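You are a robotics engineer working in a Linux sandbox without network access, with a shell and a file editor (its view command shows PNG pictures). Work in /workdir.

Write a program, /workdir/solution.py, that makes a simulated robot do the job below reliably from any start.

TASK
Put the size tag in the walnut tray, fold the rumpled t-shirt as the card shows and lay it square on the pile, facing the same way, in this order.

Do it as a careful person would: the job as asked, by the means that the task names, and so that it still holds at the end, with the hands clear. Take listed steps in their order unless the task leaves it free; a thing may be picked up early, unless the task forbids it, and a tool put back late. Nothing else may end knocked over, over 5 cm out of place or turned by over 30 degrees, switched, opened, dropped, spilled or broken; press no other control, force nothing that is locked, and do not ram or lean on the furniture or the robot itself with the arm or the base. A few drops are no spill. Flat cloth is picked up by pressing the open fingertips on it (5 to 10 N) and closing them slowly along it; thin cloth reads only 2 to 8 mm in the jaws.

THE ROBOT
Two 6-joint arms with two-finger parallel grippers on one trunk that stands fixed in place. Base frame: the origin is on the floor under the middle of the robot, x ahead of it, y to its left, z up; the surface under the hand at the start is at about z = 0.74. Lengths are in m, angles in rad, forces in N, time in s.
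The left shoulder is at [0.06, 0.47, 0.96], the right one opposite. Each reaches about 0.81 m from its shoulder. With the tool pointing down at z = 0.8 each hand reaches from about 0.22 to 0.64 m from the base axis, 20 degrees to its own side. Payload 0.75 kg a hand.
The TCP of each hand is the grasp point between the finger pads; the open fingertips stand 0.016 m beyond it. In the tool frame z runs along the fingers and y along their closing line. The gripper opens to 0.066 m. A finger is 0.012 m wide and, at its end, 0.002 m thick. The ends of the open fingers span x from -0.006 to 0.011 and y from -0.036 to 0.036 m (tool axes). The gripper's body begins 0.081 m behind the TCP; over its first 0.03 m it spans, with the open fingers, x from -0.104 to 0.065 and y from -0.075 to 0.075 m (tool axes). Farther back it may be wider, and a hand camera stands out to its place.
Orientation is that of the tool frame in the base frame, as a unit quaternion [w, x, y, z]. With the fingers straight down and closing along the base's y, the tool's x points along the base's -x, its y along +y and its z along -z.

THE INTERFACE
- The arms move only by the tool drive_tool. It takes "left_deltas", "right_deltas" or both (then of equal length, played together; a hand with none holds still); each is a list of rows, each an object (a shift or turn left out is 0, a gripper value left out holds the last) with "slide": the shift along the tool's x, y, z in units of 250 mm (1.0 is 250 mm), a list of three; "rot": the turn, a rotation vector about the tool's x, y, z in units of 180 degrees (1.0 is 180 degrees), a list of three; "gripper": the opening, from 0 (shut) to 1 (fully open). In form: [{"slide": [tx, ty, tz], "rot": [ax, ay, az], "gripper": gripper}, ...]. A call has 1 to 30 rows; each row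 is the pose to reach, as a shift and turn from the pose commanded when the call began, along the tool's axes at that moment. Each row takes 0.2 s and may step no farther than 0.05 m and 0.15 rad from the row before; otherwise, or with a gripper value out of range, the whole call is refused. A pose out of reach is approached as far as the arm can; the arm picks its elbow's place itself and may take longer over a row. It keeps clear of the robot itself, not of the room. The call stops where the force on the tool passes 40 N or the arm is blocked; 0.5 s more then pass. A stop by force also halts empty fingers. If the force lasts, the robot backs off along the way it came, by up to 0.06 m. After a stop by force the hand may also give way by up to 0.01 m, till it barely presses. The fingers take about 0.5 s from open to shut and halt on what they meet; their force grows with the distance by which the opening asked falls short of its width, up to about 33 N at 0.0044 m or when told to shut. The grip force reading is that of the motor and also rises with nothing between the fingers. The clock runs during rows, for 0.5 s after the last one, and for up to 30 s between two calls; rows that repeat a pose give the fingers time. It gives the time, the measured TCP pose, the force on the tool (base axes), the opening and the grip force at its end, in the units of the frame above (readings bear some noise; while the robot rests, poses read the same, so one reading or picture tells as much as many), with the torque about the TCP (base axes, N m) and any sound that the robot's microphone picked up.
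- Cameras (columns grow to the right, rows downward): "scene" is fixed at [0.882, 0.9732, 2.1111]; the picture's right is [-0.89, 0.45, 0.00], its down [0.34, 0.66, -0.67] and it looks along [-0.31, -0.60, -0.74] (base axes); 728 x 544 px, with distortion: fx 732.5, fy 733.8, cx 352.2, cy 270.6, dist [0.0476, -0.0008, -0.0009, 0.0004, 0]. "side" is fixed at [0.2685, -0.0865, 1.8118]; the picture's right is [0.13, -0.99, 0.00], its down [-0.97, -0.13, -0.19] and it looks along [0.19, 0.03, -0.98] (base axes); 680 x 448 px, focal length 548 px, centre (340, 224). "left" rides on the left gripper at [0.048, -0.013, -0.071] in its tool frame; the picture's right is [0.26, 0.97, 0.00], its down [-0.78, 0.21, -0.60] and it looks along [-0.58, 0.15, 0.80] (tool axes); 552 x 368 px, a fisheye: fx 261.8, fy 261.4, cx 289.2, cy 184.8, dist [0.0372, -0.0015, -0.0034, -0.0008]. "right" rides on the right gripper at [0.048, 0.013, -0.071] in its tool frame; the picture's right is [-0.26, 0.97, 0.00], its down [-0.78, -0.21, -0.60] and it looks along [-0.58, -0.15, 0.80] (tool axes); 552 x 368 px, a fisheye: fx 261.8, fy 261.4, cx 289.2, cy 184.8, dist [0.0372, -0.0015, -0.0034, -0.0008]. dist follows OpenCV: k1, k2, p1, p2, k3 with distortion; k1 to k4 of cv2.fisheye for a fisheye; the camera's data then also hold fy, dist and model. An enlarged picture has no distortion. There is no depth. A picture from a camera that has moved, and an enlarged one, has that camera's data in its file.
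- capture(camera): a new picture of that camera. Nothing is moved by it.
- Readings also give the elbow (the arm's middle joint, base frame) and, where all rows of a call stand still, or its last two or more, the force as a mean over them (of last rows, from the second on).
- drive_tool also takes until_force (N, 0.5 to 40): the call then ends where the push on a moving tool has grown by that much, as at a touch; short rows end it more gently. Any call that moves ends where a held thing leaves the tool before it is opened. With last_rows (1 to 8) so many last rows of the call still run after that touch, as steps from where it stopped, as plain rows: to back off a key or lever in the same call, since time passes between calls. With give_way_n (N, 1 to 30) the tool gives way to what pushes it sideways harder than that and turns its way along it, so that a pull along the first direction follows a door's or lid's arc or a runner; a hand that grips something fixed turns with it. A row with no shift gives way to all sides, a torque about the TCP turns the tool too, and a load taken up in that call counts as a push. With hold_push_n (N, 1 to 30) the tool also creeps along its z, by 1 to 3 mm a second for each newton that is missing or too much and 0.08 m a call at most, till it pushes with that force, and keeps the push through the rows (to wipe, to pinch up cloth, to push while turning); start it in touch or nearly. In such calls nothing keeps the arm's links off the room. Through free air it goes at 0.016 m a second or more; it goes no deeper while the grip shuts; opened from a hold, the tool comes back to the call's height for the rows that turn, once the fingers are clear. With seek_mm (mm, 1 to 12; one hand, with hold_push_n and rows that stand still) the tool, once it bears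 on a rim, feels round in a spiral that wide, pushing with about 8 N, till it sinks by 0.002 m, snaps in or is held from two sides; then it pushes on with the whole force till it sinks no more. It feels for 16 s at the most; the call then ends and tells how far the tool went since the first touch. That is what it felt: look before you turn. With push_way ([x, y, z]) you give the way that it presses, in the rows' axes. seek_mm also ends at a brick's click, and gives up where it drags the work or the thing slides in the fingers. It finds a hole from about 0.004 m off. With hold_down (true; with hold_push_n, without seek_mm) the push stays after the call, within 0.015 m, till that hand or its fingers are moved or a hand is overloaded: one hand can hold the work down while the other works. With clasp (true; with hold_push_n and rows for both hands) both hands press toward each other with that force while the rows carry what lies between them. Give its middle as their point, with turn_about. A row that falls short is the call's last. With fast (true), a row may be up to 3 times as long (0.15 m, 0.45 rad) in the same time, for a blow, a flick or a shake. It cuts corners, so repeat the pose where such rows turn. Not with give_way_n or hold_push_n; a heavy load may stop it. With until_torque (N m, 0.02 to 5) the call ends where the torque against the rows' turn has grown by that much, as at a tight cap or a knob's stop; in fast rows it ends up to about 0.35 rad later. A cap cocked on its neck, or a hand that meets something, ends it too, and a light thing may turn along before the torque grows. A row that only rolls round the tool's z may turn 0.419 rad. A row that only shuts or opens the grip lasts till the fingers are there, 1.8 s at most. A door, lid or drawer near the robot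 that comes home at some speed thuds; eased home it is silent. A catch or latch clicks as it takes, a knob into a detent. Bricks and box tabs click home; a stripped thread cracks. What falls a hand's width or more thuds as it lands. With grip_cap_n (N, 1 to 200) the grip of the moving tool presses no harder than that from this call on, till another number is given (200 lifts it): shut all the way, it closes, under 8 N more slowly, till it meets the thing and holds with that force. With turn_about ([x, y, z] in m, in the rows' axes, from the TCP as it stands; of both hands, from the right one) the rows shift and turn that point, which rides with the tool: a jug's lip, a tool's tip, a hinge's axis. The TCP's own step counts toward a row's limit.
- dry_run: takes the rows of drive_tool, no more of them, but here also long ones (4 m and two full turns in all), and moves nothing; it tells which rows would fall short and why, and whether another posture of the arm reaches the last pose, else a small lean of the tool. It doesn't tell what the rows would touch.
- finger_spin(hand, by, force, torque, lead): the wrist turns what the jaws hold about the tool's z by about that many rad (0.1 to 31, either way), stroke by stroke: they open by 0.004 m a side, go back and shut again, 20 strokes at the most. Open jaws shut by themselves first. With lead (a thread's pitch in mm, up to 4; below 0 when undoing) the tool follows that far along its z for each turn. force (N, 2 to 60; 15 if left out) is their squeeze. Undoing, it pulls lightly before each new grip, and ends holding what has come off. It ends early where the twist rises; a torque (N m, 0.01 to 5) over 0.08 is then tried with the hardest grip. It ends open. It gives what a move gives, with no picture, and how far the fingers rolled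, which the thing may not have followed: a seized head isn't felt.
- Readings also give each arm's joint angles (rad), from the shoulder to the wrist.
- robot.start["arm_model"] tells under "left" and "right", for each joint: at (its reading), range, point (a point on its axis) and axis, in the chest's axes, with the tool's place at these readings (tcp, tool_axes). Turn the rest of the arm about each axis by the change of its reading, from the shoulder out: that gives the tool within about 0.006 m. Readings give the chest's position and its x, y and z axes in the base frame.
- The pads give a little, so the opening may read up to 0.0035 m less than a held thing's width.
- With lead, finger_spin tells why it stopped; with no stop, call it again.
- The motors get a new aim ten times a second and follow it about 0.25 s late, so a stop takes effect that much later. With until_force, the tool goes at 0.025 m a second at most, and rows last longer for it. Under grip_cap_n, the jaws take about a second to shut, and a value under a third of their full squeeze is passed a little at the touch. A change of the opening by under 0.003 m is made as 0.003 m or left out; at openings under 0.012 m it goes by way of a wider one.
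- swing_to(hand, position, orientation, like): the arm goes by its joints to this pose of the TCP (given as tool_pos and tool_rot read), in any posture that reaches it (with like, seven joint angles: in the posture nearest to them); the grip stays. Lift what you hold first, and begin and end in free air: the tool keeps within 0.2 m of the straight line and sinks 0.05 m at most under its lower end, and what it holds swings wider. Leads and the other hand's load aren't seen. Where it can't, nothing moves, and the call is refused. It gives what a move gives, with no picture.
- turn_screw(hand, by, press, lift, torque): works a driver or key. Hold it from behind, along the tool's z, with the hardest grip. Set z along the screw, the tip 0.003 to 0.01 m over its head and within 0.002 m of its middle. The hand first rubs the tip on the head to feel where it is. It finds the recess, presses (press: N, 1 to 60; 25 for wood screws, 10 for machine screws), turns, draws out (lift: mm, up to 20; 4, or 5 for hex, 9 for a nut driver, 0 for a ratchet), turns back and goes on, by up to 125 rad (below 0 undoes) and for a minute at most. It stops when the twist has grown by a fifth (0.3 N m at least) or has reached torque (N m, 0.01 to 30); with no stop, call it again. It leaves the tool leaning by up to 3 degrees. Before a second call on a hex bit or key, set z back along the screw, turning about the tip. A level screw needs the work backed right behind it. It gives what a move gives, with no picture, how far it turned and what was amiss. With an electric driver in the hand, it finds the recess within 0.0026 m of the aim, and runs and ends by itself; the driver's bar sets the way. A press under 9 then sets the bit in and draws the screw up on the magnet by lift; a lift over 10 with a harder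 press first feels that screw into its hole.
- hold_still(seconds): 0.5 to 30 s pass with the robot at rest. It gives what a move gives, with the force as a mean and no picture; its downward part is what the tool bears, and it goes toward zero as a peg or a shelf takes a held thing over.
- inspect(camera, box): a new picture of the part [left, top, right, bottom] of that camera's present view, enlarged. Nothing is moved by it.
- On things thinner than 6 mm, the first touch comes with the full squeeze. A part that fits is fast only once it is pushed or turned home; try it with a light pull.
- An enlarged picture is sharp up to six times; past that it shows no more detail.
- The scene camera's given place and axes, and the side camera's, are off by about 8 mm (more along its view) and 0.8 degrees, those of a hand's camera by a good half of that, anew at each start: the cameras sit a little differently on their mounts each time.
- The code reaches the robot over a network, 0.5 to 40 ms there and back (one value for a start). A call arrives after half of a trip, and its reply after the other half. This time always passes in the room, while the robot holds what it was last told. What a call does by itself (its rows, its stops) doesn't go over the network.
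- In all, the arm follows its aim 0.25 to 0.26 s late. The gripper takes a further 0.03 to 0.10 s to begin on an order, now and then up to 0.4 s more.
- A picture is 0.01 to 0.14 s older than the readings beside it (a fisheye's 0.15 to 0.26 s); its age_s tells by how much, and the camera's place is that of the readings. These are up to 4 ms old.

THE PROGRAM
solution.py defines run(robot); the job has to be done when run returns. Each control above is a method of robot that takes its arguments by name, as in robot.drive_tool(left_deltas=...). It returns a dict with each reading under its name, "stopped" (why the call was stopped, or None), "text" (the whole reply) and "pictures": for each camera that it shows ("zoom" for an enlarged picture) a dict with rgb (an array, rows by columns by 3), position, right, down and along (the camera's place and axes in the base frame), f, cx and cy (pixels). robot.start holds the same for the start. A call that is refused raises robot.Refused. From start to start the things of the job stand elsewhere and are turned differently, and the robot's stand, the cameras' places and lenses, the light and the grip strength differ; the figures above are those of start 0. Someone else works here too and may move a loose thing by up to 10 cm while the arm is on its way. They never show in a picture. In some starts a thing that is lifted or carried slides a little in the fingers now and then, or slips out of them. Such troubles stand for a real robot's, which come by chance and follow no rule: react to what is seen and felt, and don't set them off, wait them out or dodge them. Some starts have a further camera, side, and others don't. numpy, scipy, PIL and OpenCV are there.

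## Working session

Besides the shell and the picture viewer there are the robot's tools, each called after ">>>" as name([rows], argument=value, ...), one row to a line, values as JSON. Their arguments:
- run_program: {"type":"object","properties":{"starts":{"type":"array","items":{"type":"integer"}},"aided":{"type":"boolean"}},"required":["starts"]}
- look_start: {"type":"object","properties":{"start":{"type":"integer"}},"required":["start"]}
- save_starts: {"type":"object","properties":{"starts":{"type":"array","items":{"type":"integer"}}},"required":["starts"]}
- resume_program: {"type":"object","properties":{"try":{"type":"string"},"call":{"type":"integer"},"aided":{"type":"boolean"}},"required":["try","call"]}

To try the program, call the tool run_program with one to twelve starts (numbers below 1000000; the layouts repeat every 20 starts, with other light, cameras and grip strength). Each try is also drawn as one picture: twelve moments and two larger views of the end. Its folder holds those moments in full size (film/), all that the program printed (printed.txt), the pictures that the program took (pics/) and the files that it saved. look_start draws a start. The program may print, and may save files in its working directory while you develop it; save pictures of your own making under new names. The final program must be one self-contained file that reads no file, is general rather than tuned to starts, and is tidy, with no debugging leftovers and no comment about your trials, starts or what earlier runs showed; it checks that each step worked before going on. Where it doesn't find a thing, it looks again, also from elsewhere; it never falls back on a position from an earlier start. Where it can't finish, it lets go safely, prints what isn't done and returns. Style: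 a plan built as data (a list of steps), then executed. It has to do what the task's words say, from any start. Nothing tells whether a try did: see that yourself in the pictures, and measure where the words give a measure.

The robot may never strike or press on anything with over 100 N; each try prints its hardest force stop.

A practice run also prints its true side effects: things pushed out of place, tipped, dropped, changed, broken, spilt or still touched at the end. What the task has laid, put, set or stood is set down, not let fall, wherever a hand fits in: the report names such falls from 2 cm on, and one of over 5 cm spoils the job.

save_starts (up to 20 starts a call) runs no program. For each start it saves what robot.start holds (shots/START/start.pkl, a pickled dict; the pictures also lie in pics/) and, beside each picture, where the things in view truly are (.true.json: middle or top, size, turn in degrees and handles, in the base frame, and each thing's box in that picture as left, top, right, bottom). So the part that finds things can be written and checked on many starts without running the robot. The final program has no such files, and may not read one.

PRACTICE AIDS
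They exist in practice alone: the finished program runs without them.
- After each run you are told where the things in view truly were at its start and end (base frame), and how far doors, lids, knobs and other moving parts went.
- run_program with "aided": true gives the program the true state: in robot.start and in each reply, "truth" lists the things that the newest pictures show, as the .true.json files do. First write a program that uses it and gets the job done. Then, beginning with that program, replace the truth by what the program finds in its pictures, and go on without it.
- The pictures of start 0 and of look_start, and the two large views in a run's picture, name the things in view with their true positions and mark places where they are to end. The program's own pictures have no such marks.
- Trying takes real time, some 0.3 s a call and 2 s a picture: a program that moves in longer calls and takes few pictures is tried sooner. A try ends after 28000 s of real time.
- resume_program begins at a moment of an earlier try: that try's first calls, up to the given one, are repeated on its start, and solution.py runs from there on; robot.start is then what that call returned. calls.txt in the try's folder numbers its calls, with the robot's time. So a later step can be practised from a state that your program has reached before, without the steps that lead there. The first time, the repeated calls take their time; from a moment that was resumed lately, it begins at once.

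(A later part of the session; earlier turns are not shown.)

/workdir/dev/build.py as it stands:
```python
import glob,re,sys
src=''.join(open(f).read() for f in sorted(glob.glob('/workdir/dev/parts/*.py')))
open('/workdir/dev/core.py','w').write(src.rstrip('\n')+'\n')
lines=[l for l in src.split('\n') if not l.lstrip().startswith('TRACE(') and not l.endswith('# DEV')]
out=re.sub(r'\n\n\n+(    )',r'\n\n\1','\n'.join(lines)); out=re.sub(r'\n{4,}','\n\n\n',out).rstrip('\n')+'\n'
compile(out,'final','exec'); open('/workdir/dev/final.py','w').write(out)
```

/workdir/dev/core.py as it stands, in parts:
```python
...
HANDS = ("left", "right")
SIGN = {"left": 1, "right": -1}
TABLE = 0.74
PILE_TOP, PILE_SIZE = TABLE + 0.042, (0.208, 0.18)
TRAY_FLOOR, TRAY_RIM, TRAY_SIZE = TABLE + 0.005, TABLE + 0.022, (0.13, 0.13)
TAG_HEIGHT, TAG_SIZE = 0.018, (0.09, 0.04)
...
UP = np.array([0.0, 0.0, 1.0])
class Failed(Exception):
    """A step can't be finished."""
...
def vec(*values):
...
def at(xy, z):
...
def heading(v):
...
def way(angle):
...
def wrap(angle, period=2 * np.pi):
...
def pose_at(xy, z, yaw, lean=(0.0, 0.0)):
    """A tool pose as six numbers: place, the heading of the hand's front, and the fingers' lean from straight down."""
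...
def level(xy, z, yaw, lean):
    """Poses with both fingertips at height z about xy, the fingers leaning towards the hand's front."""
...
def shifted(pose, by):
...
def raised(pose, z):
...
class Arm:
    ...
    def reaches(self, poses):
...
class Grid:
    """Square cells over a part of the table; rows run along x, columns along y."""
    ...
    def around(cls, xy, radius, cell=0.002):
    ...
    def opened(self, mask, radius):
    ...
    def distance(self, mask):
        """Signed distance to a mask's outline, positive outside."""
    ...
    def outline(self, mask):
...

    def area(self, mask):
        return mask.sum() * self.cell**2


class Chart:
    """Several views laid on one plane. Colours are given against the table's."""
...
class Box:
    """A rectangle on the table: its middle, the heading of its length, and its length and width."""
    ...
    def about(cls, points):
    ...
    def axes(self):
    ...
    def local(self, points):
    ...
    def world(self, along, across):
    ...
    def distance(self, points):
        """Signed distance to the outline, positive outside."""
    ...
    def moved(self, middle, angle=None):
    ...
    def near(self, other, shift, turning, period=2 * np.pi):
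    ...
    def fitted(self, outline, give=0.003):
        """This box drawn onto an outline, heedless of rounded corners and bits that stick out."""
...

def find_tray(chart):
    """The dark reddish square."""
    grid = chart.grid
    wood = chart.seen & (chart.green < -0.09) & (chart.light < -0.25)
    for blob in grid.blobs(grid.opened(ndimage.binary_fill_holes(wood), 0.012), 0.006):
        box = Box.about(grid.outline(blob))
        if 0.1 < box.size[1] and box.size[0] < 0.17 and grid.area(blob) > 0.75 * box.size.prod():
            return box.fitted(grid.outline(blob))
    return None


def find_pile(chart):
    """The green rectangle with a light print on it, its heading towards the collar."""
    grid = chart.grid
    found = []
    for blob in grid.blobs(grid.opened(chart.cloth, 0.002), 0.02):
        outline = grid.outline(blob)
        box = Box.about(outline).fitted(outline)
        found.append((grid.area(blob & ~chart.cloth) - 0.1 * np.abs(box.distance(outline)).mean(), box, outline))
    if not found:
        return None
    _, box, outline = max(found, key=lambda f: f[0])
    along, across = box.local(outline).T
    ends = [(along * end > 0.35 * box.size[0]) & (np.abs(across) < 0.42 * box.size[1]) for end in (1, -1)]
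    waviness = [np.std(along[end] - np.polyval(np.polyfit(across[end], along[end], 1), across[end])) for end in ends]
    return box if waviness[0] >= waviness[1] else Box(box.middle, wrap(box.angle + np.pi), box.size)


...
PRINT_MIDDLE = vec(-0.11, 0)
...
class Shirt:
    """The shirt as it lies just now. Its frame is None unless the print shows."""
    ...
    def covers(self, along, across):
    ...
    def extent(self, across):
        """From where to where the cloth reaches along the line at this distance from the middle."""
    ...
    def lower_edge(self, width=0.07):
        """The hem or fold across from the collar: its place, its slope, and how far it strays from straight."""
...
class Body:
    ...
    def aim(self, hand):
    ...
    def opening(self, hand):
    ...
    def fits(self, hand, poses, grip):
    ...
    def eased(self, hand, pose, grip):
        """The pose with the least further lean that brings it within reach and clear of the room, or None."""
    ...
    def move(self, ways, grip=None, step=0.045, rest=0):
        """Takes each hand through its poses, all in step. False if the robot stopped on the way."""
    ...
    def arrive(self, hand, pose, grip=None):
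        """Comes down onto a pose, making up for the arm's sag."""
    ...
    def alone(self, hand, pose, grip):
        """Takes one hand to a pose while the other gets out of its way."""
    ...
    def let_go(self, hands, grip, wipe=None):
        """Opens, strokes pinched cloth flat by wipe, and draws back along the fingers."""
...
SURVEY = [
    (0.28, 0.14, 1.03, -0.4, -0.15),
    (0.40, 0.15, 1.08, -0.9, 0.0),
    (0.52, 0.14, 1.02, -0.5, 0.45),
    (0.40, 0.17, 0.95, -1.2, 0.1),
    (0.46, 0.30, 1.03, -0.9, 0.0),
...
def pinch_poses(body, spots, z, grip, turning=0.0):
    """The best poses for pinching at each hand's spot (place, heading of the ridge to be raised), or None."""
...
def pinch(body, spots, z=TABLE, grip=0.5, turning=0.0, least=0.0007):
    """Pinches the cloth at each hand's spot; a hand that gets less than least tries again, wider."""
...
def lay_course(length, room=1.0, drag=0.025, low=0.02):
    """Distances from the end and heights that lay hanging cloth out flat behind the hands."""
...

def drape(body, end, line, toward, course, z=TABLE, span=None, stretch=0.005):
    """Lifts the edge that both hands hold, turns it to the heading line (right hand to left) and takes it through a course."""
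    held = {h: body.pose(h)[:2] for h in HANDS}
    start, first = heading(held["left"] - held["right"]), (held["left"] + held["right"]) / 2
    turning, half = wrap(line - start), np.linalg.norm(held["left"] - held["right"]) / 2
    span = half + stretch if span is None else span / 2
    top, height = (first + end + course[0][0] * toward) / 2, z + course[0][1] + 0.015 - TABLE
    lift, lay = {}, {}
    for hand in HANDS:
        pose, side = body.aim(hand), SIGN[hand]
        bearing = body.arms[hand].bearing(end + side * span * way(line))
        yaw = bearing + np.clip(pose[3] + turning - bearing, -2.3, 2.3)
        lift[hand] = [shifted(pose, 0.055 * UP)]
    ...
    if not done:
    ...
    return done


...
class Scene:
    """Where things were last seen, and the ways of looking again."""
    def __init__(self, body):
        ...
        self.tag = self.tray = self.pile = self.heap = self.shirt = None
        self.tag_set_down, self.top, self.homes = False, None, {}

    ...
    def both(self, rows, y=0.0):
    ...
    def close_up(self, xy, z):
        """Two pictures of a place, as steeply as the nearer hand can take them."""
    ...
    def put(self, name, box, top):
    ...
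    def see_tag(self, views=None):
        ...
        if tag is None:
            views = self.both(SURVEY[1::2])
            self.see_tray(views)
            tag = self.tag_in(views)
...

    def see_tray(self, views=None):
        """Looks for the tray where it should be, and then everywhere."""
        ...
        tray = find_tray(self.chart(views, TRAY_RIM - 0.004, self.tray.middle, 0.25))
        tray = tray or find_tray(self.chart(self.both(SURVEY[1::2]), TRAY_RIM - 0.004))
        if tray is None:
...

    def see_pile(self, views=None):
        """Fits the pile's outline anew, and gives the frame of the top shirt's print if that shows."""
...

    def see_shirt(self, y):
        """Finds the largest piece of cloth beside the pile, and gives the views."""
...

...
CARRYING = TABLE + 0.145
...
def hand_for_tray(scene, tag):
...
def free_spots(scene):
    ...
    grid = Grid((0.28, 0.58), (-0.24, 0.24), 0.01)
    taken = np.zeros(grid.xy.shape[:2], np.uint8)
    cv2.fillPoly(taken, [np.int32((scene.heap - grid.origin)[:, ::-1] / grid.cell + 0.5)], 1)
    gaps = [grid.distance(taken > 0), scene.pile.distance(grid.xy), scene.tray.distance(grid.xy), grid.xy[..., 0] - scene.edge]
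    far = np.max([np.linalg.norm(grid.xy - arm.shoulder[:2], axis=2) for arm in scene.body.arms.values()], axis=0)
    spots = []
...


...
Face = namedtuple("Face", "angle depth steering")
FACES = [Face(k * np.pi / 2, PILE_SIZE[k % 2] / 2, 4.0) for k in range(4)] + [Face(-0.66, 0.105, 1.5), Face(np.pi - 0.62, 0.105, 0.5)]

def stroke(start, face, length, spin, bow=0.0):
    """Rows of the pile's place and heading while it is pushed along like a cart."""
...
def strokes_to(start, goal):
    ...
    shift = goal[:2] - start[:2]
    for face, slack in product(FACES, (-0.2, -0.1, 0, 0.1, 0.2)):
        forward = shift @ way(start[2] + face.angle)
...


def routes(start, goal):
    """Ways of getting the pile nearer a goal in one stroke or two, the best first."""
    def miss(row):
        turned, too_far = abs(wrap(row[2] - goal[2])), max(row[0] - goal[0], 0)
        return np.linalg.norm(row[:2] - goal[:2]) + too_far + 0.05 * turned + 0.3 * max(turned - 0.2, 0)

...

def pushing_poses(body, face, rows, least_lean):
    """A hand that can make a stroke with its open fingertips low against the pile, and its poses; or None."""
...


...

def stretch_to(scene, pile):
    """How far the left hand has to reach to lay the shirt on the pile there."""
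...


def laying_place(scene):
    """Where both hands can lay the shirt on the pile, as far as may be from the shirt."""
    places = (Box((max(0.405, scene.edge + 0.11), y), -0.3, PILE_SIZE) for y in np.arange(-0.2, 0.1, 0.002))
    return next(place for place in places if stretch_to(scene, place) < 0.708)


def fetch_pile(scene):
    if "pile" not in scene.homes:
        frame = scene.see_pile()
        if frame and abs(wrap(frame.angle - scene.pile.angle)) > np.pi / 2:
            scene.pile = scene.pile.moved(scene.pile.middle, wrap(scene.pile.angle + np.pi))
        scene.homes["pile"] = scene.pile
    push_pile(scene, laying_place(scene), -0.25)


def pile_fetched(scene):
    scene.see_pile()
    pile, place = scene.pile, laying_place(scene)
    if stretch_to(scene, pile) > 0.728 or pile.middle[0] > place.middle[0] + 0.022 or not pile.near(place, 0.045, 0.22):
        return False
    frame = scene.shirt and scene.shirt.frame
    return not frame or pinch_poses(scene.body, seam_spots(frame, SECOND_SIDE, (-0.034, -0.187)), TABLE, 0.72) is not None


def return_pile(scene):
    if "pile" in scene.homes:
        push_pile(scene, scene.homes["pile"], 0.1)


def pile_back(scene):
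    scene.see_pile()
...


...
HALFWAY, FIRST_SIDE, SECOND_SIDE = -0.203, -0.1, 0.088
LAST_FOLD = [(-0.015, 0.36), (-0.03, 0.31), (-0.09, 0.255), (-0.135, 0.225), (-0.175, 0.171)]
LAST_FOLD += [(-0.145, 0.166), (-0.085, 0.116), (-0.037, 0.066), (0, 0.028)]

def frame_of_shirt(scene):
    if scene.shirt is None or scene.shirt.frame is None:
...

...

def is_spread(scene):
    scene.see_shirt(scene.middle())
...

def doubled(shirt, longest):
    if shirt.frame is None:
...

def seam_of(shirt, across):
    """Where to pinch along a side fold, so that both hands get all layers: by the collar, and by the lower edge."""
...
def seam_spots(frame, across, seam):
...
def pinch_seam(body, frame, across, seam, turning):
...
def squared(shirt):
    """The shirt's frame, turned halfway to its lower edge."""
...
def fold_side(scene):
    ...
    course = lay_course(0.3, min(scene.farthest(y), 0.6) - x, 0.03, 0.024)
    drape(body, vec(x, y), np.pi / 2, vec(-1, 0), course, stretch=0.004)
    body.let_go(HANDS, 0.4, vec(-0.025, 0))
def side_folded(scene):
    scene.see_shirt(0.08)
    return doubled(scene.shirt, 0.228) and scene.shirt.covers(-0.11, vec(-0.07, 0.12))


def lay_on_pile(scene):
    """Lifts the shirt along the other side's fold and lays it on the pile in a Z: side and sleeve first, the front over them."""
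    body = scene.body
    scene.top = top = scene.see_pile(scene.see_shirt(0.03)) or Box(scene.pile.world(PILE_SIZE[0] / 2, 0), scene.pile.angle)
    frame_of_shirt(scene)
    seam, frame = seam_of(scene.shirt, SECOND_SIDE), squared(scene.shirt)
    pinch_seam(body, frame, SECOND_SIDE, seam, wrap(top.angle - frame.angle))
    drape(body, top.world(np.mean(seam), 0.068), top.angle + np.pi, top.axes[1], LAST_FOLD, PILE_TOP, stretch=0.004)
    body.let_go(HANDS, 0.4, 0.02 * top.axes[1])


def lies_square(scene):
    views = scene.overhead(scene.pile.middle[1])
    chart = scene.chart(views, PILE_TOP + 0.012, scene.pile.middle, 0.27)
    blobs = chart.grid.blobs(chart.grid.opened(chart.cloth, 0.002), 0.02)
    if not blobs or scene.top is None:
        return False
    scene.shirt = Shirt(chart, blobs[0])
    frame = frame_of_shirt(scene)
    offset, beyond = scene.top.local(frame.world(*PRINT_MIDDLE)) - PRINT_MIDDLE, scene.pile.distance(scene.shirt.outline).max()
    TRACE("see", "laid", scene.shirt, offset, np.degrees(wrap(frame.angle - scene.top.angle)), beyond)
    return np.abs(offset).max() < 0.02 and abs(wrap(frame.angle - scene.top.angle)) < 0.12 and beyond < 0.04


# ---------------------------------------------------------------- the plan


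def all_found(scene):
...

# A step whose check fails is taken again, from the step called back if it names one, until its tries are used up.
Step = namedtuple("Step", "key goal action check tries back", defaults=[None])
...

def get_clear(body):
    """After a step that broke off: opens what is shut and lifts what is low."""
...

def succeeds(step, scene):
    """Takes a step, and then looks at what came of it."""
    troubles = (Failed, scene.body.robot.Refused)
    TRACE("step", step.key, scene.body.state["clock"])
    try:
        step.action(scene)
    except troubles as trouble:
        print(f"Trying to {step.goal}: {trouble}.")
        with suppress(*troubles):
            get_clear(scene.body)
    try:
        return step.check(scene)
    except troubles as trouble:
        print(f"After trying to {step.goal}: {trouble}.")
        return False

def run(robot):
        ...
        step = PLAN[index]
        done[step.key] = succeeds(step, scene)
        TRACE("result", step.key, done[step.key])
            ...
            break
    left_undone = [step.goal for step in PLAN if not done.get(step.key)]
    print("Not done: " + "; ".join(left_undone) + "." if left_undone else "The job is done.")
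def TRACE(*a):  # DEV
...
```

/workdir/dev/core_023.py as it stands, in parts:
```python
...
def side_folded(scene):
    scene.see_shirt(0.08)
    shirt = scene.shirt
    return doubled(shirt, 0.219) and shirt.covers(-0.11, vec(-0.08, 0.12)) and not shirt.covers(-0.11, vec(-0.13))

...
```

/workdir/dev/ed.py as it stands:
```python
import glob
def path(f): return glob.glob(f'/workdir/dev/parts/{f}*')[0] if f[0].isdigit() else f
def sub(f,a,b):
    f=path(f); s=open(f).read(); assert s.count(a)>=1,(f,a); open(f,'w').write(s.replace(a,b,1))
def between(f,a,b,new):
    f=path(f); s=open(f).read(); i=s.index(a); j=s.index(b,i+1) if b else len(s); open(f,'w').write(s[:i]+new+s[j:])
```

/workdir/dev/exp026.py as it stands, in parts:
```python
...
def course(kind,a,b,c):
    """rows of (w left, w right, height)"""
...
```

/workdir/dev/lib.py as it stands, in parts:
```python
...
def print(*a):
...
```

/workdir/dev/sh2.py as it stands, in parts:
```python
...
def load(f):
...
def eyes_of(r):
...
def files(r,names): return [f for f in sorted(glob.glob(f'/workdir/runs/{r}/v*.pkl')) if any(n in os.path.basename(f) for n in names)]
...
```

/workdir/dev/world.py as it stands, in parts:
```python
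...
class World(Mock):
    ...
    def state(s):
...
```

```bash
cd /workdir/dev; rm -rf parts_026; cp -r parts parts_026; cat > /tmp/e1.py <<'E'
from ed import *
# tray
between('35','def find_tray','def find_pile','''def find_tray(chart):
    """The dark reddish square."""
    grid = chart.grid
    wood = chart.seen & (chart.green < -0.09) & (chart.light < -0.25)
    for blob in grid.blobs(grid.opened(wood, 0.003), 0.005):
        hull = grid.filled(cv2.convexHull(np.float32(grid.outline(blob)))[:, 0])
        box = Box.about(grid.outline(hull))
        if 0.1 < box.size[1] and box.size[0] < 0.17 and grid.area(hull) > 0.85 * box.size.prod():
            return box.fitted(grid.outline(hull))
    return None


''')
sub('30','''    def area(self, mask):''','''    def filled(self, outline):
        corners = np.int32((outline - self.origin)[:, ::-1] / self.cell + 0.5)
        return cv2.fillPoly(np.zeros(self.xy.shape[:2], np.uint8), [corners], 1) > 0

    def area(self, mask):''')
between('60','    taken = np.zeros(grid.xy','    far = np.max','''    gaps = [grid.distance(grid.filled(scene.heap)), scene.pile.distance(grid.xy), scene.tray.distance(grid.xy), grid.xy[..., 0] - scene.edge]
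''')
sub('55','''            views = self.both(SURVEY[1::2])
            self.see_tray(views)''','''            views = self.both(SURVEY)
            self.see_tray(views)''')
sub('55','self.chart(self.both(SURVEY[1::2]), TRAY_RIM','self.chart(self.both(SURVEY), TRAY_RIM')
# pile by its print
sub('55','''        self.tag_set_down, self.top, self.homes = False, None, {}''','''        self.tag_set_down, self.homes = False, {}
        self.under_print, self.print_height = Box((-PILE_NECK, 0), 0), PILE_TOP''')
sub('10','''PILE_TOP, PILE_SIZE = TABLE + 0.042, (0.208, 0.18)''','''PILE_TOP, PILE_SIZE, PILE_NECK = TABLE + 0.042, (0.208, 0.18), 0.101''')
between('55','    def see_pile','    def see_shirt','''    def on_pile(self, views, z, margin):
        """The shirt that lies uppermost on the pile or within a margin of it, or None."""
        chart = self.chart(views, z, self.pile.middle, 0.16 + margin)
        gaps = self.pile.distance(chart.grid.xy)
        blobs = chart.grid.blobs(chart.grid.opened(chart.cloth & (gaps < margin), 0.002), 0.015)
        return Shirt(chart, max(blobs, key=lambda blob: (blob & (gaps < 0)).sum())) if blobs else None

    def see_pile(self, views=None):
        """Finds the pile by the print on top of it: where it should be, and then farther off."""
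        for margin in (0.06, 0.14):
            top = self.on_pile(views or self.close_up(self.pile.middle, self.print_height), self.print_height, margin)
            if top and top.frame and abs(wrap(top.frame.angle - self.pile.angle, np.pi)) < 0.8:
                pile = Box(top.frame.world(*self.under_print.middle), top.frame.angle + self.under_print.angle, PILE_SIZE)
                TRACE("see", "pile", pile, round(top.match, 2))
                return self.put("pile", pile, self.print_height)
            views = self.both(SURVEY) if margin < 0.1 else None
        raise Failed("the pile is not to be seen")

''')
# pushing
sub('60','Face(np.pi - 0.62, 0.105, 0.5)','Face(np.pi - 0.77, 0.13, 0.5)')
sub('60','product(FACES, (-0.2, -0.1, 0, 0.1, 0.2))','product(FACES, (-0.15, -0.07, 0, 0.07, 0.15))')
sub('60','too_far + 0.05 * turned + 0.3 * max(turned - 0.2, 0)','too_far + 0.1 * turned + 0.2 * max(turned - 0.2, 0)')
between('60','def pushing_poses','def stretch_to','''def pushing_poses(body, face, rows, leans):
    """A hand that can make a stroke with its open fingertips low against the pile, and its poses; or None."""
    facings = rows[:, 2] + face.angle
    places = rows[:, :2] - face.depth * way(facings).T
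    for hand, flip in product(HANDS[::-1], (0, 1)):
        bearing = body.arms[hand].bearing(places[0])
        yaws = facings - facings[0] + bearing + wrap(facings[0] + flip * np.pi - bearing)
        poses = np.vstack([level(places, TABLE + 0.014, yaws, lean * (1 - 2 * flip)) for lean in leans])
        good = (body.fits(hand, poses, 1.0) & body.arms[hand].reaches(shifted(poses, -0.008 * UP))).reshape(len(leans), -1)
        if good.any(0).all():
            poses = poses[good.argmax(0) * len(rows) + np.arange(len(rows))]
            start = body.eased(hand, shifted(poses[0], -0.04 * way(facings[0])), 1.0)
            if start is not None:
                return hand, np.vstack([start, poses])
    return None


def first_stroke(body, pile, goal, lean):
    """How the best route begins that the hands can follow, with reach to spare for its second stroke."""
    found, tried = routes(at(pile.middle, pile.angle), at(goal.middle, goal.angle)), {}

    def poses_for(push, least):
        if (id(push), least) not in tried:
            tried[id(push), least] = pushing_poses(body, *push, sorted(np.arange(least, 0.8, 0.05), key=lambda other: abs(other - lean)))
        return tried[id(push), least]

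    for least, route in product((lean - 0.35, lean - 0.7), found):
        if poses_for(route[0], least) and all(poses_for(push, least + 0.15) for push in route[1:]):
            TRACE("push", poses_for(route[0], least)[0], pile, [(FACES.index(face), rows[-1]) for face, rows in route], "goal", goal, *poses_for(route[0], least)[1][[1, -1]], len(tried))
            return route[0] + poses_for(route[0], least)
    raise Failed("the pile lies out of reach")


def push_pile(scene, goal, lean):
    """Pushes the pile one stroke nearer a goal. Fingers that lean keep clear of a shirt on top."""
    body = scene.body
    body.room.pop("pile", None)
    face, rows, hand, poses = first_stroke(body, scene.pile, goal, lean)
    body.alone(hand, raised(poses[0], CARRYING), 1.0)
    done = 0
    if body.arrive(hand, poses[0]):
        poses = shifted(poses[1:], (body.aim(hand)[2] - poses[0][2]) * UP)
        for step in (0.03, 0.012, 0.008):
            ended = body.move({hand: list(poses[done:])}, step=step)
            done = np.linalg.norm(poses[:, :2] - body.aim(hand)[:2], axis=1).argmin()
            if ended:
                break
    scene.pile = scene.pile.moved(rows[done, :2], rows[done, 2])
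    TRACE("pushed", body.pose(hand) - poses[-1], body.state[hand + "_force"])
    away = shifted(body.aim(hand), at(-0.035 * way(scene.pile.angle + face.angle), 0.005))
    body.move({hand: [away, raised(away, CARRYING)]})


''')
between('60','def laying_place','def pile_back','''def laying_place(scene):
    """Where both hands can lay the shirt on the pile, as far as may be from the shirt."""
    places = (Box((max(0.405, scene.edge + 0.11), y), -0.3, PILE_SIZE) for y in np.arange(-0.2, 0.1, 0.002))
    return next(place for place in places if stretch_to(scene, place) < 0.705)


def fetch_pile(scene):
    if "pile" not in scene.homes:
        scene.see_pile()
        scene.homes["pile"] = scene.pile
    push_pile(scene, laying_place(scene), 0.2)


def pile_fetched(scene):
    scene.see_pile()
    pile, place = scene.pile, laying_place(scene)
    if stretch_to(scene, pile) > 0.728 or pile.middle[0] > place.middle[0] + 0.025 or not pile.near(place, 0.045, 0.28):
        return False
    frame = scene.shirt and scene.shirt.frame
    return not frame or pinch_poses(scene.body, seam_spots(frame, SECOND_SIDE, (-0.034, -0.187)), TABLE, 0.72) is not None


def return_pile(scene):
    if "pile" in scene.homes:
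        push_pile(scene, scene.homes["pile"], 0.42)


''')
# drape
between('50','def drape','# ------- never' if 0 else '','''def drape(body, end, line, toward, course, z=TABLE, span=None, step=0.04):
    """Lifts the edge that both hands hold, turns it to the heading line (right hand to left) and takes it through a course."""
    taken, held = {h: body.aim(h) for h in HANDS}, {h: body.pose(h)[:2] for h in HANDS}
    start, first = heading(held["left"] - held["right"]), (held["left"] + held["right"]) / 2
    turning, half = wrap(line - start), np.linalg.norm(held["left"] - held["right"]) / 2
    span = half + 0.0045 if span is None else span / 2
    top, height = (first + end + course[0][0] * toward) / 2, z + course[0][1] + 0.015 - TABLE
    lift, lay = {}, {}
    for hand, pose in taken.items():
        side = SIGN[hand]
        bearing = body.arms[hand].bearing(end + side * span * way(line))
        yaw = bearing + np.clip(pose[3] + turning - bearing, -2.3, 2.3)
        lift[hand] = [shifted(pose, 0.055 * UP)]
        for part, go, rise in ((0.0, 0.2, 0.55), (0.25, 0.6, 0.9), (1.0, 1.0, 1.0)):
            xy = first + go * (top - first) + side * (half + go * (span - half)) * way(start + part * turning)
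            lift[hand].append(pose_at(xy, TABLE + rise * height, pose[3] + part * (yaw - pose[3]), (1 - go) * pose[4:]))
        lay[hand] = [pose_at(end + out * toward + side * span * way(line), z + up, yaw) for out, up in course]
    lifted = body.move({h: lift[h] + lay[h][:1] for h in HANDS}, step=0.04, rest=2)
    TRACE("lifted", lifted, [body.opening(h) for h in HANDS])
    if not lifted and body.pose("left")[2] < TABLE + 0.15:
        body.move({h: [shifted(pose, 0.015 * UP)] for h, pose in taken.items()}, step=0.02)
        raise Failed("the cloth could not be lifted")
    passed = 0
    for _ in range(3):
        if body.move({h: lay[h][passed:] for h in HANDS}, step=step):
            break
        passed = sum(z + up > body.pose("left")[2] for _, up in course[:-1])
    TRACE("draped", passed == 0, [body.opening(h) for h in HANDS], {h: body.pose(h) - lay[h][-1] for h in HANDS})


''')
between('70','LAST_FOLD = ','def frame_of_shirt','''LAST_FOLD = [(0.017, 0.36), (0.002, 0.31), (-0.063, 0.245), (-0.098, 0.198), (-0.195, 0.198), (-0.185, 0.171), (-0.185, 0.171)]
LAST_FOLD += [(-0.145, 0.166), (-0.085, 0.116), (-0.037, 0.066), (0, 0.028)]


''')
between('70','def is_spread','def doubled','''def flat(shirt):
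    if shirt.frame is None or abs(wrap(shirt.frame.angle - np.pi)) > 0.6:
        return False
    return shirt.covers(HALFWAY, vec(-0.135, 0.135)) and shirt.distortion < 0.25 and shirt.lower_edge()[0] < -0.385


def is_spread(scene):
    scene.see_shirt(scene.middle())
    return flat(scene.shirt)


def fold_hem(scene):
    """Lifts the shirt along its waist and lays it down doubled, the hem under the collar."""
    body, frame = scene.body, frame_of_shirt(scene)
    spots = {hand: (frame.world(HALFWAY - SIGN[hand] * 0.0045, -SIGN[hand] * 0.13), frame.angle + np.pi / 2) for hand in HANDS}
    pinch(body, spots, grip=0.42, least=0.002)
    drape(body, vec(max(0.52, scene.edge + 0.26), scene.middle()), np.pi / 2, vec(1, 0), lay_course(0.21, drag=0.05))
    body.let_go(HANDS, 0.35, vec(0.025, 0))


''')
sub('70',', course, stretch=0.004)',', course)')
between('70','def lay_on_pile','','''def lay_on_pile(scene):
    """Lifts the shirt along the other side's fold and lays it on the pile in a Z: side and sleeve first, the front over them."""
    body, pile = scene.body, scene.pile
    scene.see_shirt(0.03)
    shirt, _ = scene.shirt, frame_of_shirt(scene)
    seam, frame = seam_of(shirt, SECOND_SIDE), squared(shirt)
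    middle = (shirt.lower_edge()[0] + max(shirt.extent(across)[1] for across in (-0.054, 0, 0.054))) / 2
    along = np.mean(seam) + 0.3 * PILE_NECK - 0.7 * middle
    TRACE("along", round(middle, 4), round(along - np.mean(seam), 4))
    pinch_seam(body, frame, SECOND_SIDE, seam, wrap(pile.angle - frame.angle))
    drape(body, pile.world(along, 0.068), pile.angle + np.pi, pile.axes[1], LAST_FOLD, PILE_TOP, step=0.024)
    body.let_go(HANDS, 0.4, 0.02 * pile.axes[1])


def lies_square(scene):
    pile = scene.pile
    packet = scene.on_pile(scene.close_up(pile.middle, PACKET_TOP), PACKET_TOP, 0.08)
    if packet is None or packet.frame is None:
        return False
    scene.under_print, scene.print_height = Box(packet.frame.local(pile.middle), wrap(pile.angle - packet.frame.angle)), PACKET_TOP
    offset, beyond = pile.local(packet.frame.world(*PRINT_MIDDLE)) - PRINT_MIDDLE - (PILE_NECK, 0), pile.distance(packet.outline).max()
    TRACE("see", "laid", packet, offset, np.degrees(scene.under_print.angle), beyond)
    return np.abs(offset).max() < 0.025 and abs(scene.under_print.angle) < 0.14 and beyond < 0.045


''')
sub('10','TRAY_FLOOR, TRAY_RIM,','PACKET_TOP = PILE_TOP + 0.02\nTRAY_FLOOR, TRAY_RIM,')
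E
PYTHONPATH=.:$PYTHONPATH python3 /tmp/e1.py; python3 build.py; sed -n 1,200p world.py | cut -c1-220
```

```text
"""kinematic stand-in with a drawn table: checks reach, row limits and the flow of the plan in every layout"""
import sys,os,pickle,json,glob,numpy as np,cv2,time
sys.path.insert(0,'/workdir/dev')
import core as C, bench as Bn, devkit
from mock import Mock,Refused
from core import Box,vec,way
EDGE={0:.198,1:.243,2:.192,3:.17,4:.297,5:.21,6:.177,7:.198,8:.195,9:.297,10:.297,11:.183,12:.249,13:.204,14:.25,15:.2,16:.21,17:.24,18:.18,19:.297}
HALF=np.array([(-.415,0),(-.415,.155),(-.17,.155),(-.175,.185),(-.09,.235),(-.025,.13),(-.003,.068),(.0135,.054),(0,0)])
HEAP=np.array([(-.104,.057),(-.06,.0),(-.06,-.05),(-.027,-.114),(.02,-.07),(.08,-.03),(.09,.04),(.05,.1),(-.03,.075)])
def inpoly(P,xy):
    o=P.min(0)-0.01; m=np.zeros((np.ceil((P.max(0)+0.01-o)/0.001)).astype(int),np.uint8); cv2.fillPoly(m,[np.int32((P-o)[:,::-1]/0.001)],1)
    i=((xy-o)/0.001+0.5).astype(int); ok=(i>=0).all(-1)&(i<m.shape).all(-1); r=np.zeros(len(xy),bool); r[ok]=m[i[ok,0],i[ok,1]]>0; return r
class World(Mock):
    def __init__(s,k):
        Mock.__init__(s,'022_start13'); T={}
        for f in glob.glob(f'/workdir/shots/{k%20}/pics/*.true.json'):
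            T.update(devkit.things(json.load(open(f))))
        g=lambda n,o,size:Box(T[n]['centre'][:2],np.radians(T[n]['yaw']+o),size)
        s.tag=g('size tag',0,C.TAG_SIZE); s.pile=g('top',90,C.PILE_SIZE) if 'top' in T else Box(s.tag.middle+[0.024,-0.005],s.tag.angle+1.5,C.PILE_SIZE); s.tray=g('walnut tray',0,(.13,.13)) if 'walnut tray' in T else Box
        s.heap=vec(*T['shirt']['centre'][:2]); s.edge=EDGE[k%20]; s.shirt=None; s.held={}; s.rays={}; s.home=(s.pile,s.tray)
        c=[t for n,t in T.items() if n.startswith('foldin')]; s.card=Box(c[0]['centre'][:2],np.radians(c[0]['yaw']+90),(0.16,0.43)) if c else Box((s.edge+0.58,0),0,(0.16,0.43))
    def state(s):
        d=Mock.state(s)
        for h in C.HANDS: p=s.pose[h][0].copy(); p[2]=max(p[2],0.757); d[h+'_tool_pos']=p
        return d
    def hand(s,h): p=C.pose_of(*s.pose[h]); return Box(p[:2]+0.016*p[4:],p[3],(0,0)),p[2]
    def drive_tool(s,**k):
        before={h:s.hand(h) for h in C.HANDS}; g0=dict(s.g); Mock.drive_tool(s,**k)
        follow=lambda B,a,b:B.moved(b.world(*a.local(B.middle)),B.angle+C.wrap(b.angle-a.angle))
        for h in C.HANDS:
            (a,za),(b,zb)=before[h],s.hand(h); what=s.held.get(h)
            if what in('tag','tray'): s.tag=follow(s.tag,a,b)
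            if what=='tray': s.tray=follow(s.tray,a,b)
            if s.g[h]>0.06 and za<0.775 and zb<0.775 and Bn.S.step in('fetch','pile') and s.pile.distance(a.middle)<0.06 and a.middle@(b.middle-a.middle)<s.pile.middle@(b.middle-a.middle) and np.linalg.norm(b.middle-a.mi
                a=a.moved(a.middle+0.04*C.unit(a.middle*0+s.pile.middle-a.middle))
                on=s.shirt and s.shirt[1]=='lay'
                if on: s.shirt=(follow(s.shirt[0],a,b),'lay')
                s.pile=follow(s.pile,a,b)
            if s.g[h]<0.004 and not what and zb<0.82: s.held[h]='tag' if s.tag.distance(b.middle)<-0.008 else 'tray' if abs(s.tray.distance(b.middle)+0.004)<0.012 else 'cloth'
            elif s.g[h]>0.004 and what and s.g[h]!=g0[h]:
                del s.held[h]
                if what=='cloth' and h=='right':
                    L=s.hand('left')[0].middle; m=(L+b.middle)/2; ang=C.heading(L-b.middle); st=Bn.S.step
                    if st=='spread': s.shirt=(Box(m-(0.345 if m[0]>0.5 else -0.02)*way(0),np.pi+0.15,(0,0)),st)
                    if st=='hem': s.shirt=(Box(m-0.2*way(0),np.pi,(0,0)),st)
                    if st=='side': s.shirt=(Box(b.middle+[0.07,-0.04],-np.pi/2,(0,0)),st)
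                    if st=='lay': F=Box(m,ang-np.pi,(0,0)); s.shirt=(F.moved(F.world(0.11,-0.08)),st)
            if h in s.held: s.g[h]={'tag':0.038,'tray':0.006,'cloth':0.005}[s.held[h]]
        return s.state()
    def inspect(s,camera,box): return {'pictures':{}}
    def capture(s,camera):
        v=[v for v in s.V if v.hand==camera][0]; p,R=s.state()[camera+'_tool_pos'],s.pose[camera][1]; ax=v.mount_axes@R.T; pos=p+R@v.mount_place; F=s.field[camera]
        if camera not in s.rays: s.rays[camera]=v.rays(np.argwhere(F)[:,::-1])
        d=s.rays[camera]@ax; d[:,2]=np.minimum(d[:,2],-0.05); hit=lambda z:pos[:2]+d[:,:2]*((z-pos[2])/d[:,2])[:,None]
        col=np.zeros((len(d),3)); col[:]=(180,165,135); xy=hit(0.74); col[xy[:,0]<s.edge]=(85,85,85); col[s.card.distance(xy)<0]=(190,190,190); G=(55,110,70)
        def pr(F,xy): m=np.nonzero(np.abs(xy-F.middle).max(1)<0.2)[0]; w=C.print_model(F.local(xy[m]))[:,None]; col[m]=col[m]*(1-w)+w*vec(230,225,200)
        def shirt(z):
            F,st=s.shirt; H=HALF.copy(); H[:,0]=np.maximum(H[:,0],-0.35 if st=='spread' else -0.205); P=np.r_[H,H[::-1]*[1,-1]]; P[:,1]=np.clip(P[:,1],-0.095 if st in('side','lay') else -1,0.095 if st=='lay' else 1)
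            xy=hit(z); col[inpoly(F.world(*P.T),xy)]=G; pr(F,xy)
        if s.shirt is None: col[inpoly(HEAP+s.heap,hit(0.745))]=G
        elif s.shirt[1]!='lay': shirt(0.745)
        col[s.tray.distance(hit(0.758))<0]=(95,68,55); col[s.pile.distance(hit(0.765))<0]=G; pr(s.pile.moved(s.pile.world(0.104,0)),hit(0.782))
        if s.shirt and s.shirt[1]=='lay': shirt(0.794)
        xy=hit(0.8 if s.pile.distance(s.tag.middle)<0 else 0.76); col[s.tag.distance(xy)<0]=(205,172,125); l=s.tag.local(xy); col[(abs(l[:,0])<0.029)&(abs(l[:,1])<0.011)&(l[:,0]%0.008<0.005)]=(70,55,40)
        rgb=v.rgb.copy(); rgb[F]=col
        return {'pictures':{camera:dict(rgb=rgb,position=pos,right=ax[0],down=ax[1],along=ax[2],f=v.focal[0],fy=v.focal[1],cx=v.centre[0],cy=v.centre[1],dist=v.lens[3::-1])}}
if __name__=='__main__':
    import builtins
    SETUP=__import__(os.environ['EXP']).setup if 'EXP' in os.environ else None
    for k in map(int,sys.argv[1:]):
        d=f'/tmp/world_start{k}'; os.makedirs(d,exist_ok=True); os.chdir(d); w=World(k); devkit._log=None; Bn.S.n=0
        C.calibrate=lambda *a:None; cf=C.clear_field; C.clear_field=lambda V:w.field[V[0].hand]; t=time.time(); Bn.bench(w,SETUP); C.clear_field=cf
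        L=open('log.txt').read().split('\n'); print(k,'t',round(w.t),'cpu',round(time.time()-t),' '.join(l.split()[1]+('' if 'True' in l else '!') for l in L if l.startswith('result')),'| off',(1000*(w.pile.middle-w.home
        if any('CRASH' in l for l in L): print('\n'.join(L[-9:]))
```

```bash
cd /workdir/dev; cat > /tmp/e1.py <<'E'
from ed import *
between('70','def doubled','def seam_of','''def doubled(shirt, longest=0.226):
    if shirt.frame is None:
        return False
    place, slope, stray = shirt.lower_edge()
    return 0.187 < -place < longest and abs(slope) < 0.2 and stray < 0.013


def hem_folded(scene):
    scene.see_shirt(scene.middle())
    return doubled(scene.shirt)


''')
sub('70','''    return doubled(scene.shirt, 0.228) and scene.shirt.covers(-0.11, vec(-0.07, 0.12))''','''    shirt = scene.shirt
    return doubled(shirt, 0.23) and shirt.covers(-0.11, vec(-0.07, 0.12)) and abs(wrap(shirt.frame.angle + np.pi / 2)) < 0.7''')
between('80','# A step whose','def get_clear','''# A step whose check fails is taken again until its tries are used up; if what it needs no longer holds, from the step called back.
Step = namedtuple("Step", "key goal action check tries needs back", defaults=[lambda scene: True, None])
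PLAN = [
    Step("survey", "find the tag, the tray, the shirt and the pile", Scene.survey, all_found, 3),
    Step("pass", "bring the size tag within reach of the tray", pass_tag, tag_within_reach, 4),
    Step("stow", "put the size tag in the tray", stow_tag, tag_stowed, 4, lambda scene: hand_for_tray(scene, scene.tag), "pass"),
    Step("clear", "slide the tray aside", move_tray_aside, tray_aside, 3),
    Step("spread", "spread the shirt", spread, is_spread, 6),
    Step("hem", "fold the hem to the collar", fold_hem, hem_folded, 3, lambda scene: flat(scene.shirt), "spread"),
    Step("side", "fold one side and sleeve in", fold_side, side_folded, 3, lambda scene: doubled(scene.shirt), "spread"),
    Step("fetch", "bring the pile within reach of both hands", fetch_pile, pile_fetched, 5),
    Step("lay", "fold the other side in and lay the shirt square on the pile", lay_on_pile, lies_square, 3, side_folded, "pile"),
    Step("pile", "put the pile back in its place", return_pile, pile_back, 5),
    Step("tray", "put the tray back in its place", move_tray_back, tray_back, 3),
    Step("park", "take the hands clear", park, parked, 2),
]


''')
between('80','def succeeds','def run','''def attempt(work, scene, goal):
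    """What a piece of work gives, or None if it broke off."""
    troubles = (Failed, scene.body.robot.Refused)
    try:
        return work(scene)
    except troubles as trouble:
        print(f"Trying to {goal}: {trouble}.")
        with suppress(*troubles):
            get_clear(scene.body)
        return None


''')
between('80','        done[step.key] = succeeds','    left_undone','''        TRACE("step", step.key, scene.body.state["clock"])
        attempt(step.action, scene, step.goal)
        done[step.key] = attempt(step.check, scene, step.goal)
        TRACE("result", step.key, bool(done[step.key]))
        failures[step.key] += not done[step.key]
        if not done[step.key] and failures[step.key] < step.tries:
            index = index if attempt(step.needs, scene, step.goal) else keys.index(step.back)
        elif all_found(scene):
            index += 1
        else:
            break
''')
sub('world.py',"np.pi+0.15,(0,0)),st)","np.pi+0.15*(m[0]>0.5),(0,0)),st if m[0]>0.5 else 'spread2')")
sub('world.py',"-0.35 if st=='spread' else -0.205","-0.35 if st=='spread' else -0.41 if st=='spread2' else -0.205")
sub('world.py',"shirt(0.794)","shirt(0.8)")
E
PYTHONPATH=.:$PYTHONPATH python3 /tmp/e1.py; python3 build.py; cat > /tmp/a7.py <<'E'
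from sh2 import *
from core import *
import types
np.set_printoptions(precision=0,suppress=True,linewidth=200)
n=0
for d in sorted(glob.glob('/workdir/runs/02[356]_start*')):
    r=os.path.basename(d); out=[]
    for f in files(r,['survey','stow','clear','tray']):
        V,T=load(f); t=T['walnut tray']; E=eyes_of(r)
        g=Grid((0.12, 0.95), (-0.72, 0.6), 0.003) if 'survey' in f else Grid.around(t['centre'][:2],0.25)
        b=find_tray(Chart(g,V,E,TRAY_RIM-0.004))
        out.append(os.path.basename(f)[4:-4][:3]+str(len(V))+(':%d,%d,%d'%(*(1000*(b.middle-t['centre'][:2])),np.degrees(wrap(b.angle-np.radians(t['yaw']),np.pi/2))) if b else ':NONE'))
    print(r[-3:],*out[:9])
E
OMP_NUM_THREADS=1 PYTHONPATH=.:$PYTHONPATH python3 /tmp/a7.py > /tmp/o7.txt 2>&1 &
cat > /tmp/a8.py <<'E'
from sh2 import *
from core import *
rng=np.random.default_rng(0)
for d in sorted(glob.glob('/workdir/runs/02[56]_start*')):
    r=os.path.basename(d); out=[]
    for f in files(r,['fetch','pile']):
        V,T=load(f); t=T['top']; sc=Scene(None); sc.eyes=eyes_of(r); B=Box(t['centre'][:2],np.radians(t['yaw']+90),PILE_SIZE); sc.pile=B.moved(B.middle+rng.normal(0,0.02,2))
        z=PACKET_TOP if 'pile' in f else PILE_TOP
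        s=sc.on_pile(V,z,0.06)
        out.append(os.path.basename(f)[4:5]+str(len(V))+(':%d,%d,%d'%(*(1000*B.local(s.frame.middle)),np.degrees(wrap(s.frame.angle-B.angle))) if s and s.frame else ':NONE%.2f'%(s.match if s else 0)))
    print(r[-3:],*out[:10])
E
OMP_NUM_THREADS=1 PYTHONPATH=.:$PYTHONPATH python3 /tmp/a8.py; wait; cat /tmp/o7.txt
```

```text
121 f2:95,4,0 f2:93,4,0 p2:NONE0.36 p2:NONE0.28
123 f2:94,-6,0 f2:94,-6,0 p2:96,-13,1 p8:92,-9,0 p2:96,-15,0 p8:92,-10,0 p2:96,-15,0 p8:91,-11,0
124 f2:93,4,1 f2:92,2,0 p2:NONE0.00 p8:90,-3,0 p2:NONE0.00 p2:NONE0.00
127 f2:90,-2,0 f2:98,-1,0 p2:NONE0.00 p8:97,-9,0 p2:NONE0.00 p8:93,-6,0 p2:NONE0.00 p8:93,-7,0
128 f2:91,-1,0 f2:94,-2,0 f2:94,-1,0 f8:93,-2,0 f2:94,-1,0 f8:94,-2,0 f2:94,0,0 f8:94,-2,0 p2:94,-2,0
130 f2:91,1,0 f2:NONE0.00 f2:NONE0.00 p2:143,-52,0 p8:35,-19,-36 p2:143,-52,1 p8:130,-65,0 p2:143,-52,0 p8:130,-64,1
131 f2:97,0,0 f2:97,0,0 f2:98,0,0 f8:98,-2,0 f2:99,0,0 f8:98,-2,0 f2:99,0,0 f8:98,-2,0
132 f2:95,5,1 f2:94,4,1 f2:94,2,0 p2:NONE0.29 p8:93,-3,0 p2:NONE0.50
133 f2:98,0,0 f2:100,0,0 f2:101,0,0 p2:NONE0.39 p8:99,-4,0 p2:NONE0.60 p2:NONE0.33
134 f2:97,2,0 f2:96,4,0 f2:97,2,0 f8:97,1,0 f2:98,2,0 f8:97,0,0 f2:97,3,0 f8:97,0,0 p2:100,1,0 p8:NONE0.38
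138 f2:99,-1,0 f2:99,0,0
139 f2:97,5,0 f2:95,5,0 p2:NONE0.00 p8:94,0,1 p2:NONE0.62 p2:NONE0.30
140 f2:92,2,0 f2:96,0,0 f2:94,0,1 f2:95,-1,0 f8:95,-2,0 f2:96,0,0 f8:95,0,0 f2:95,0,0 p2:105,1,3 p2:102,0,3
142 f2:102,4,1 f2:103,7,2 f2:100,8,1 p2:118,16,10 p8:NONE0.30 p2:116,16,9 p8:NONE0.28
144 f2:93,5,0 f2:94,6,0 f2:94,7,1 f2:92,5,0 p2:93,5,0
145 f2:92,1,0 f2:93,3,0 f2:92,4,1 f8:NONE0.09 f2:92,5,1 f2:93,5,1 f2:93,5,1 p2:NONE0.07 p2:95,15,1 p2:97,13,1
148 f2:NONE0.57 f2:NONE0.55 f2:NONE0.53 f2:NONE0.53 p2:NONE0.36 p2:96,29,-6 p2:NONE0.36 p2:95,30,-6 p2:NONE0.37
149 f2:93,-2,0 f2:92,-3,0 f2:95,-3,0 p2:90,-3,-3 p2:91,-5,-1 p2:94,-2,-1 p2:92,-4,-1
150 f2:90,1,0 f2:NONE0.13 f2:90,-1,0 f2:92,1,0 f2:90,4,0 f2:91,0,0 p2:84,6,-1 p2:85,7,-2
151 f2:96,-1,0 f2:97,0,0 f2:98,1,0 f2:98,0,0 f2:98,0,0 p2:107,11,5 p2:106,10,5
156 f2:106,4,0 f2:106,11,1 f2:105,8,1 f2:106,7,0 f2:105,8,0 p2:86,-13,-10 p8:83,-10,-9 p2:60,-28,-16 p8:57,-27,-16 p2:61,-32,-17
157 f2:93,0,0 f2:93,2,0 f2:93,3,1 p2:105,12,0 p2:105,7,-1
158 f2:98,0,0 f2:97,0,0 f2:97,6,1 f2:97,3,0 f2:98,2,0 p2:102,11,0 p2:101,9,1
159 f2:96,5,0 f2:97,5,0 f2:95,8,0 f2:94,4,0 p2:100,16,5 p2:99,12,4
100 sur18:-1,0,0 sto2:-1,0,0 cle2:0,1,0 tra2:-1,0,0 tra2:-1,0,0
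102 sur18:-6,6,0 sto2:-3,6,2 tra2:-3,5,2
103 sur18:2,-3,0 sto2:2,-2,0 cle2:3,-3,-1 tra2:3,-2,-1 tra2:2,-3,-1
104 sur18:-5,2,0 sto2:-5,3,0 cle2:-4,2,0 tra2:-4,3,0 tra2:-4,4,0
105 sur18:-6,5,1 sto2:-5,3,0 cle2:-7,2,0 tra2:-7,4,0 tra2:-5,3,0
106 sur18:-3,1,0 sto2:-4,0,0 cle2:-4,1,0 tra2:-4,0,0 tra2:-2,1,0
109 sur18:-1,-1,-1 sto2:-1,-1,0 tra2:-1,-1,0
114 sur18:-1,0,0 sto2:0,0,0 cle2:-1,0,0 tra2:0,0,0 tra2:-1,0,0
115 sur18:-3,0,1 sto2:-3,1,0 sto2:-2,2,0 cle2:-2,2,0 tra2:-2,2,0 tra2:-2,1,0
116 sur18:3,3,0 sto2:4,2,0 cle2:4,2,0 tra2:4,2,0 tra2:6,1,0
117 sur18:-1,-1,0 sto2:0,0,0 cle2:0,0,0 tra2:1,0,0 tra2:-1,0,0
118 sur18:0,3,1 sto2:0,3,0 cle2:0,1,0 tra2:0,2,0 tra2:0,3,0
121 sur18:-6,1,0 sto2:-4,2,0 tra2:-4,2,0
123 sur18:3,-3,-1 sto2:3,-3,0 cle2:4,-3,0 tra2:5,-3,0 tra2:5,-2,-1
124 sur18:-5,1,0 sto2:-4,2,0 cle2:-5,2,0 tra2:-4,2,0 tra2:-4,2,0
127 sur18:5,-2,-1 sto2:6,-2,-1 cle2:3,-3,0 tra2:3,-3,0 tra2:3,-4,0
128 sur18:-2,0,0 sto2:-3,0,0 cle2:-2,0,0 tra2:-2,0,0 tra2:-1,0,0
130 sur18:-7,4,0 sto2:-5,4,0 cle2:-6,3,0 tra2:-6,3,0 tra2:-6,4,0
131 sur18:2,-4,0 sto2:4,-3,0
132 sur18:-4,3,0 sto2:-4,3,0 sto8:-3,5,0 sto2:-4,5,0 cle2:-4,2,0 tra2:-4,3,0 tra2:-2,4,0
133 sur18:4,2,-1 sto2:6,1,-1 cle2:5,1,0 tra2:6,1,0 tra2:6,1,0
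134 sur18:-3,5,1 sto2:-1,6,0 cle2:-4,5,0 tra2:-2,4,0 tra2:-2,5,0
138 sur18:4,1,1 sto2:3,1,0 cle2:3,0,0
139 sur18:-3,4,0 sto2:-3,5,0 cle2:-3,4,0 tra2:-2,4,0 tra2:-3,4,0
140 sur18:-1,-1,0 sto2:-1,-2,0 cle2:0,-1,0 tra2:0,-1,0 tra2:-1,-2,0
142 sur18:-6,8,1 sto2:-4,8,1 sto8:-4,6,1 sto2:-3,8,2 tra2:-4,8,1 tra8:-3,5,2 tra2:-4,8,1 tra8:-4,6,1 tra2:-3,7,1
144 sur18:-7,7,0 sto2:-7,7,0 cle2:-7,5,0 tra2:-7,5,0 tra2:-7,7,0
145 sur18:-6,-1,0 sto2:-6,0,0 cle2:-6,0,0 tra2:-6,0,0 tra2:-6,0,0
148 sur18:0,0,0 sto2:0,1,0 sto8:NONE sto8:NONE sto2:0,1,0 sto8:NONE sto8:NONE sto2:-1,1,0 sto8:NONE
149 sur18:-1,-2,-1 sto2:-1,-2,0 tra2:0,-2,0
150 sur18:-6,3,0 sto2:-4,3,0 cle2:-5,2,0 tra2:-5,2,0 tra2:-5,3,0
151 sur18:0,-4,0 sto2:2,-3,0 tra2:2,-3,0
156 sur18:4,9,0 sto2:5,8,0 cle2:5,8,0 tra2:5,8,0 tra2:6,8,0
157 sur18:-3,4,1 sto2:-1,6,0 cle2:-3,3,0 tra2:-3,3,0 tra2:-1,7,0
158 sur18:0,0,1 sto2:0,0,0 cle2:0,0,0 tra2:0,0,0 tra2:0,1,0
159 sur18:-3,3,0 sto2:-2,3,0 cle2:-1,3,0 tra2:-1,3,0 tra2:-2,4,0
```

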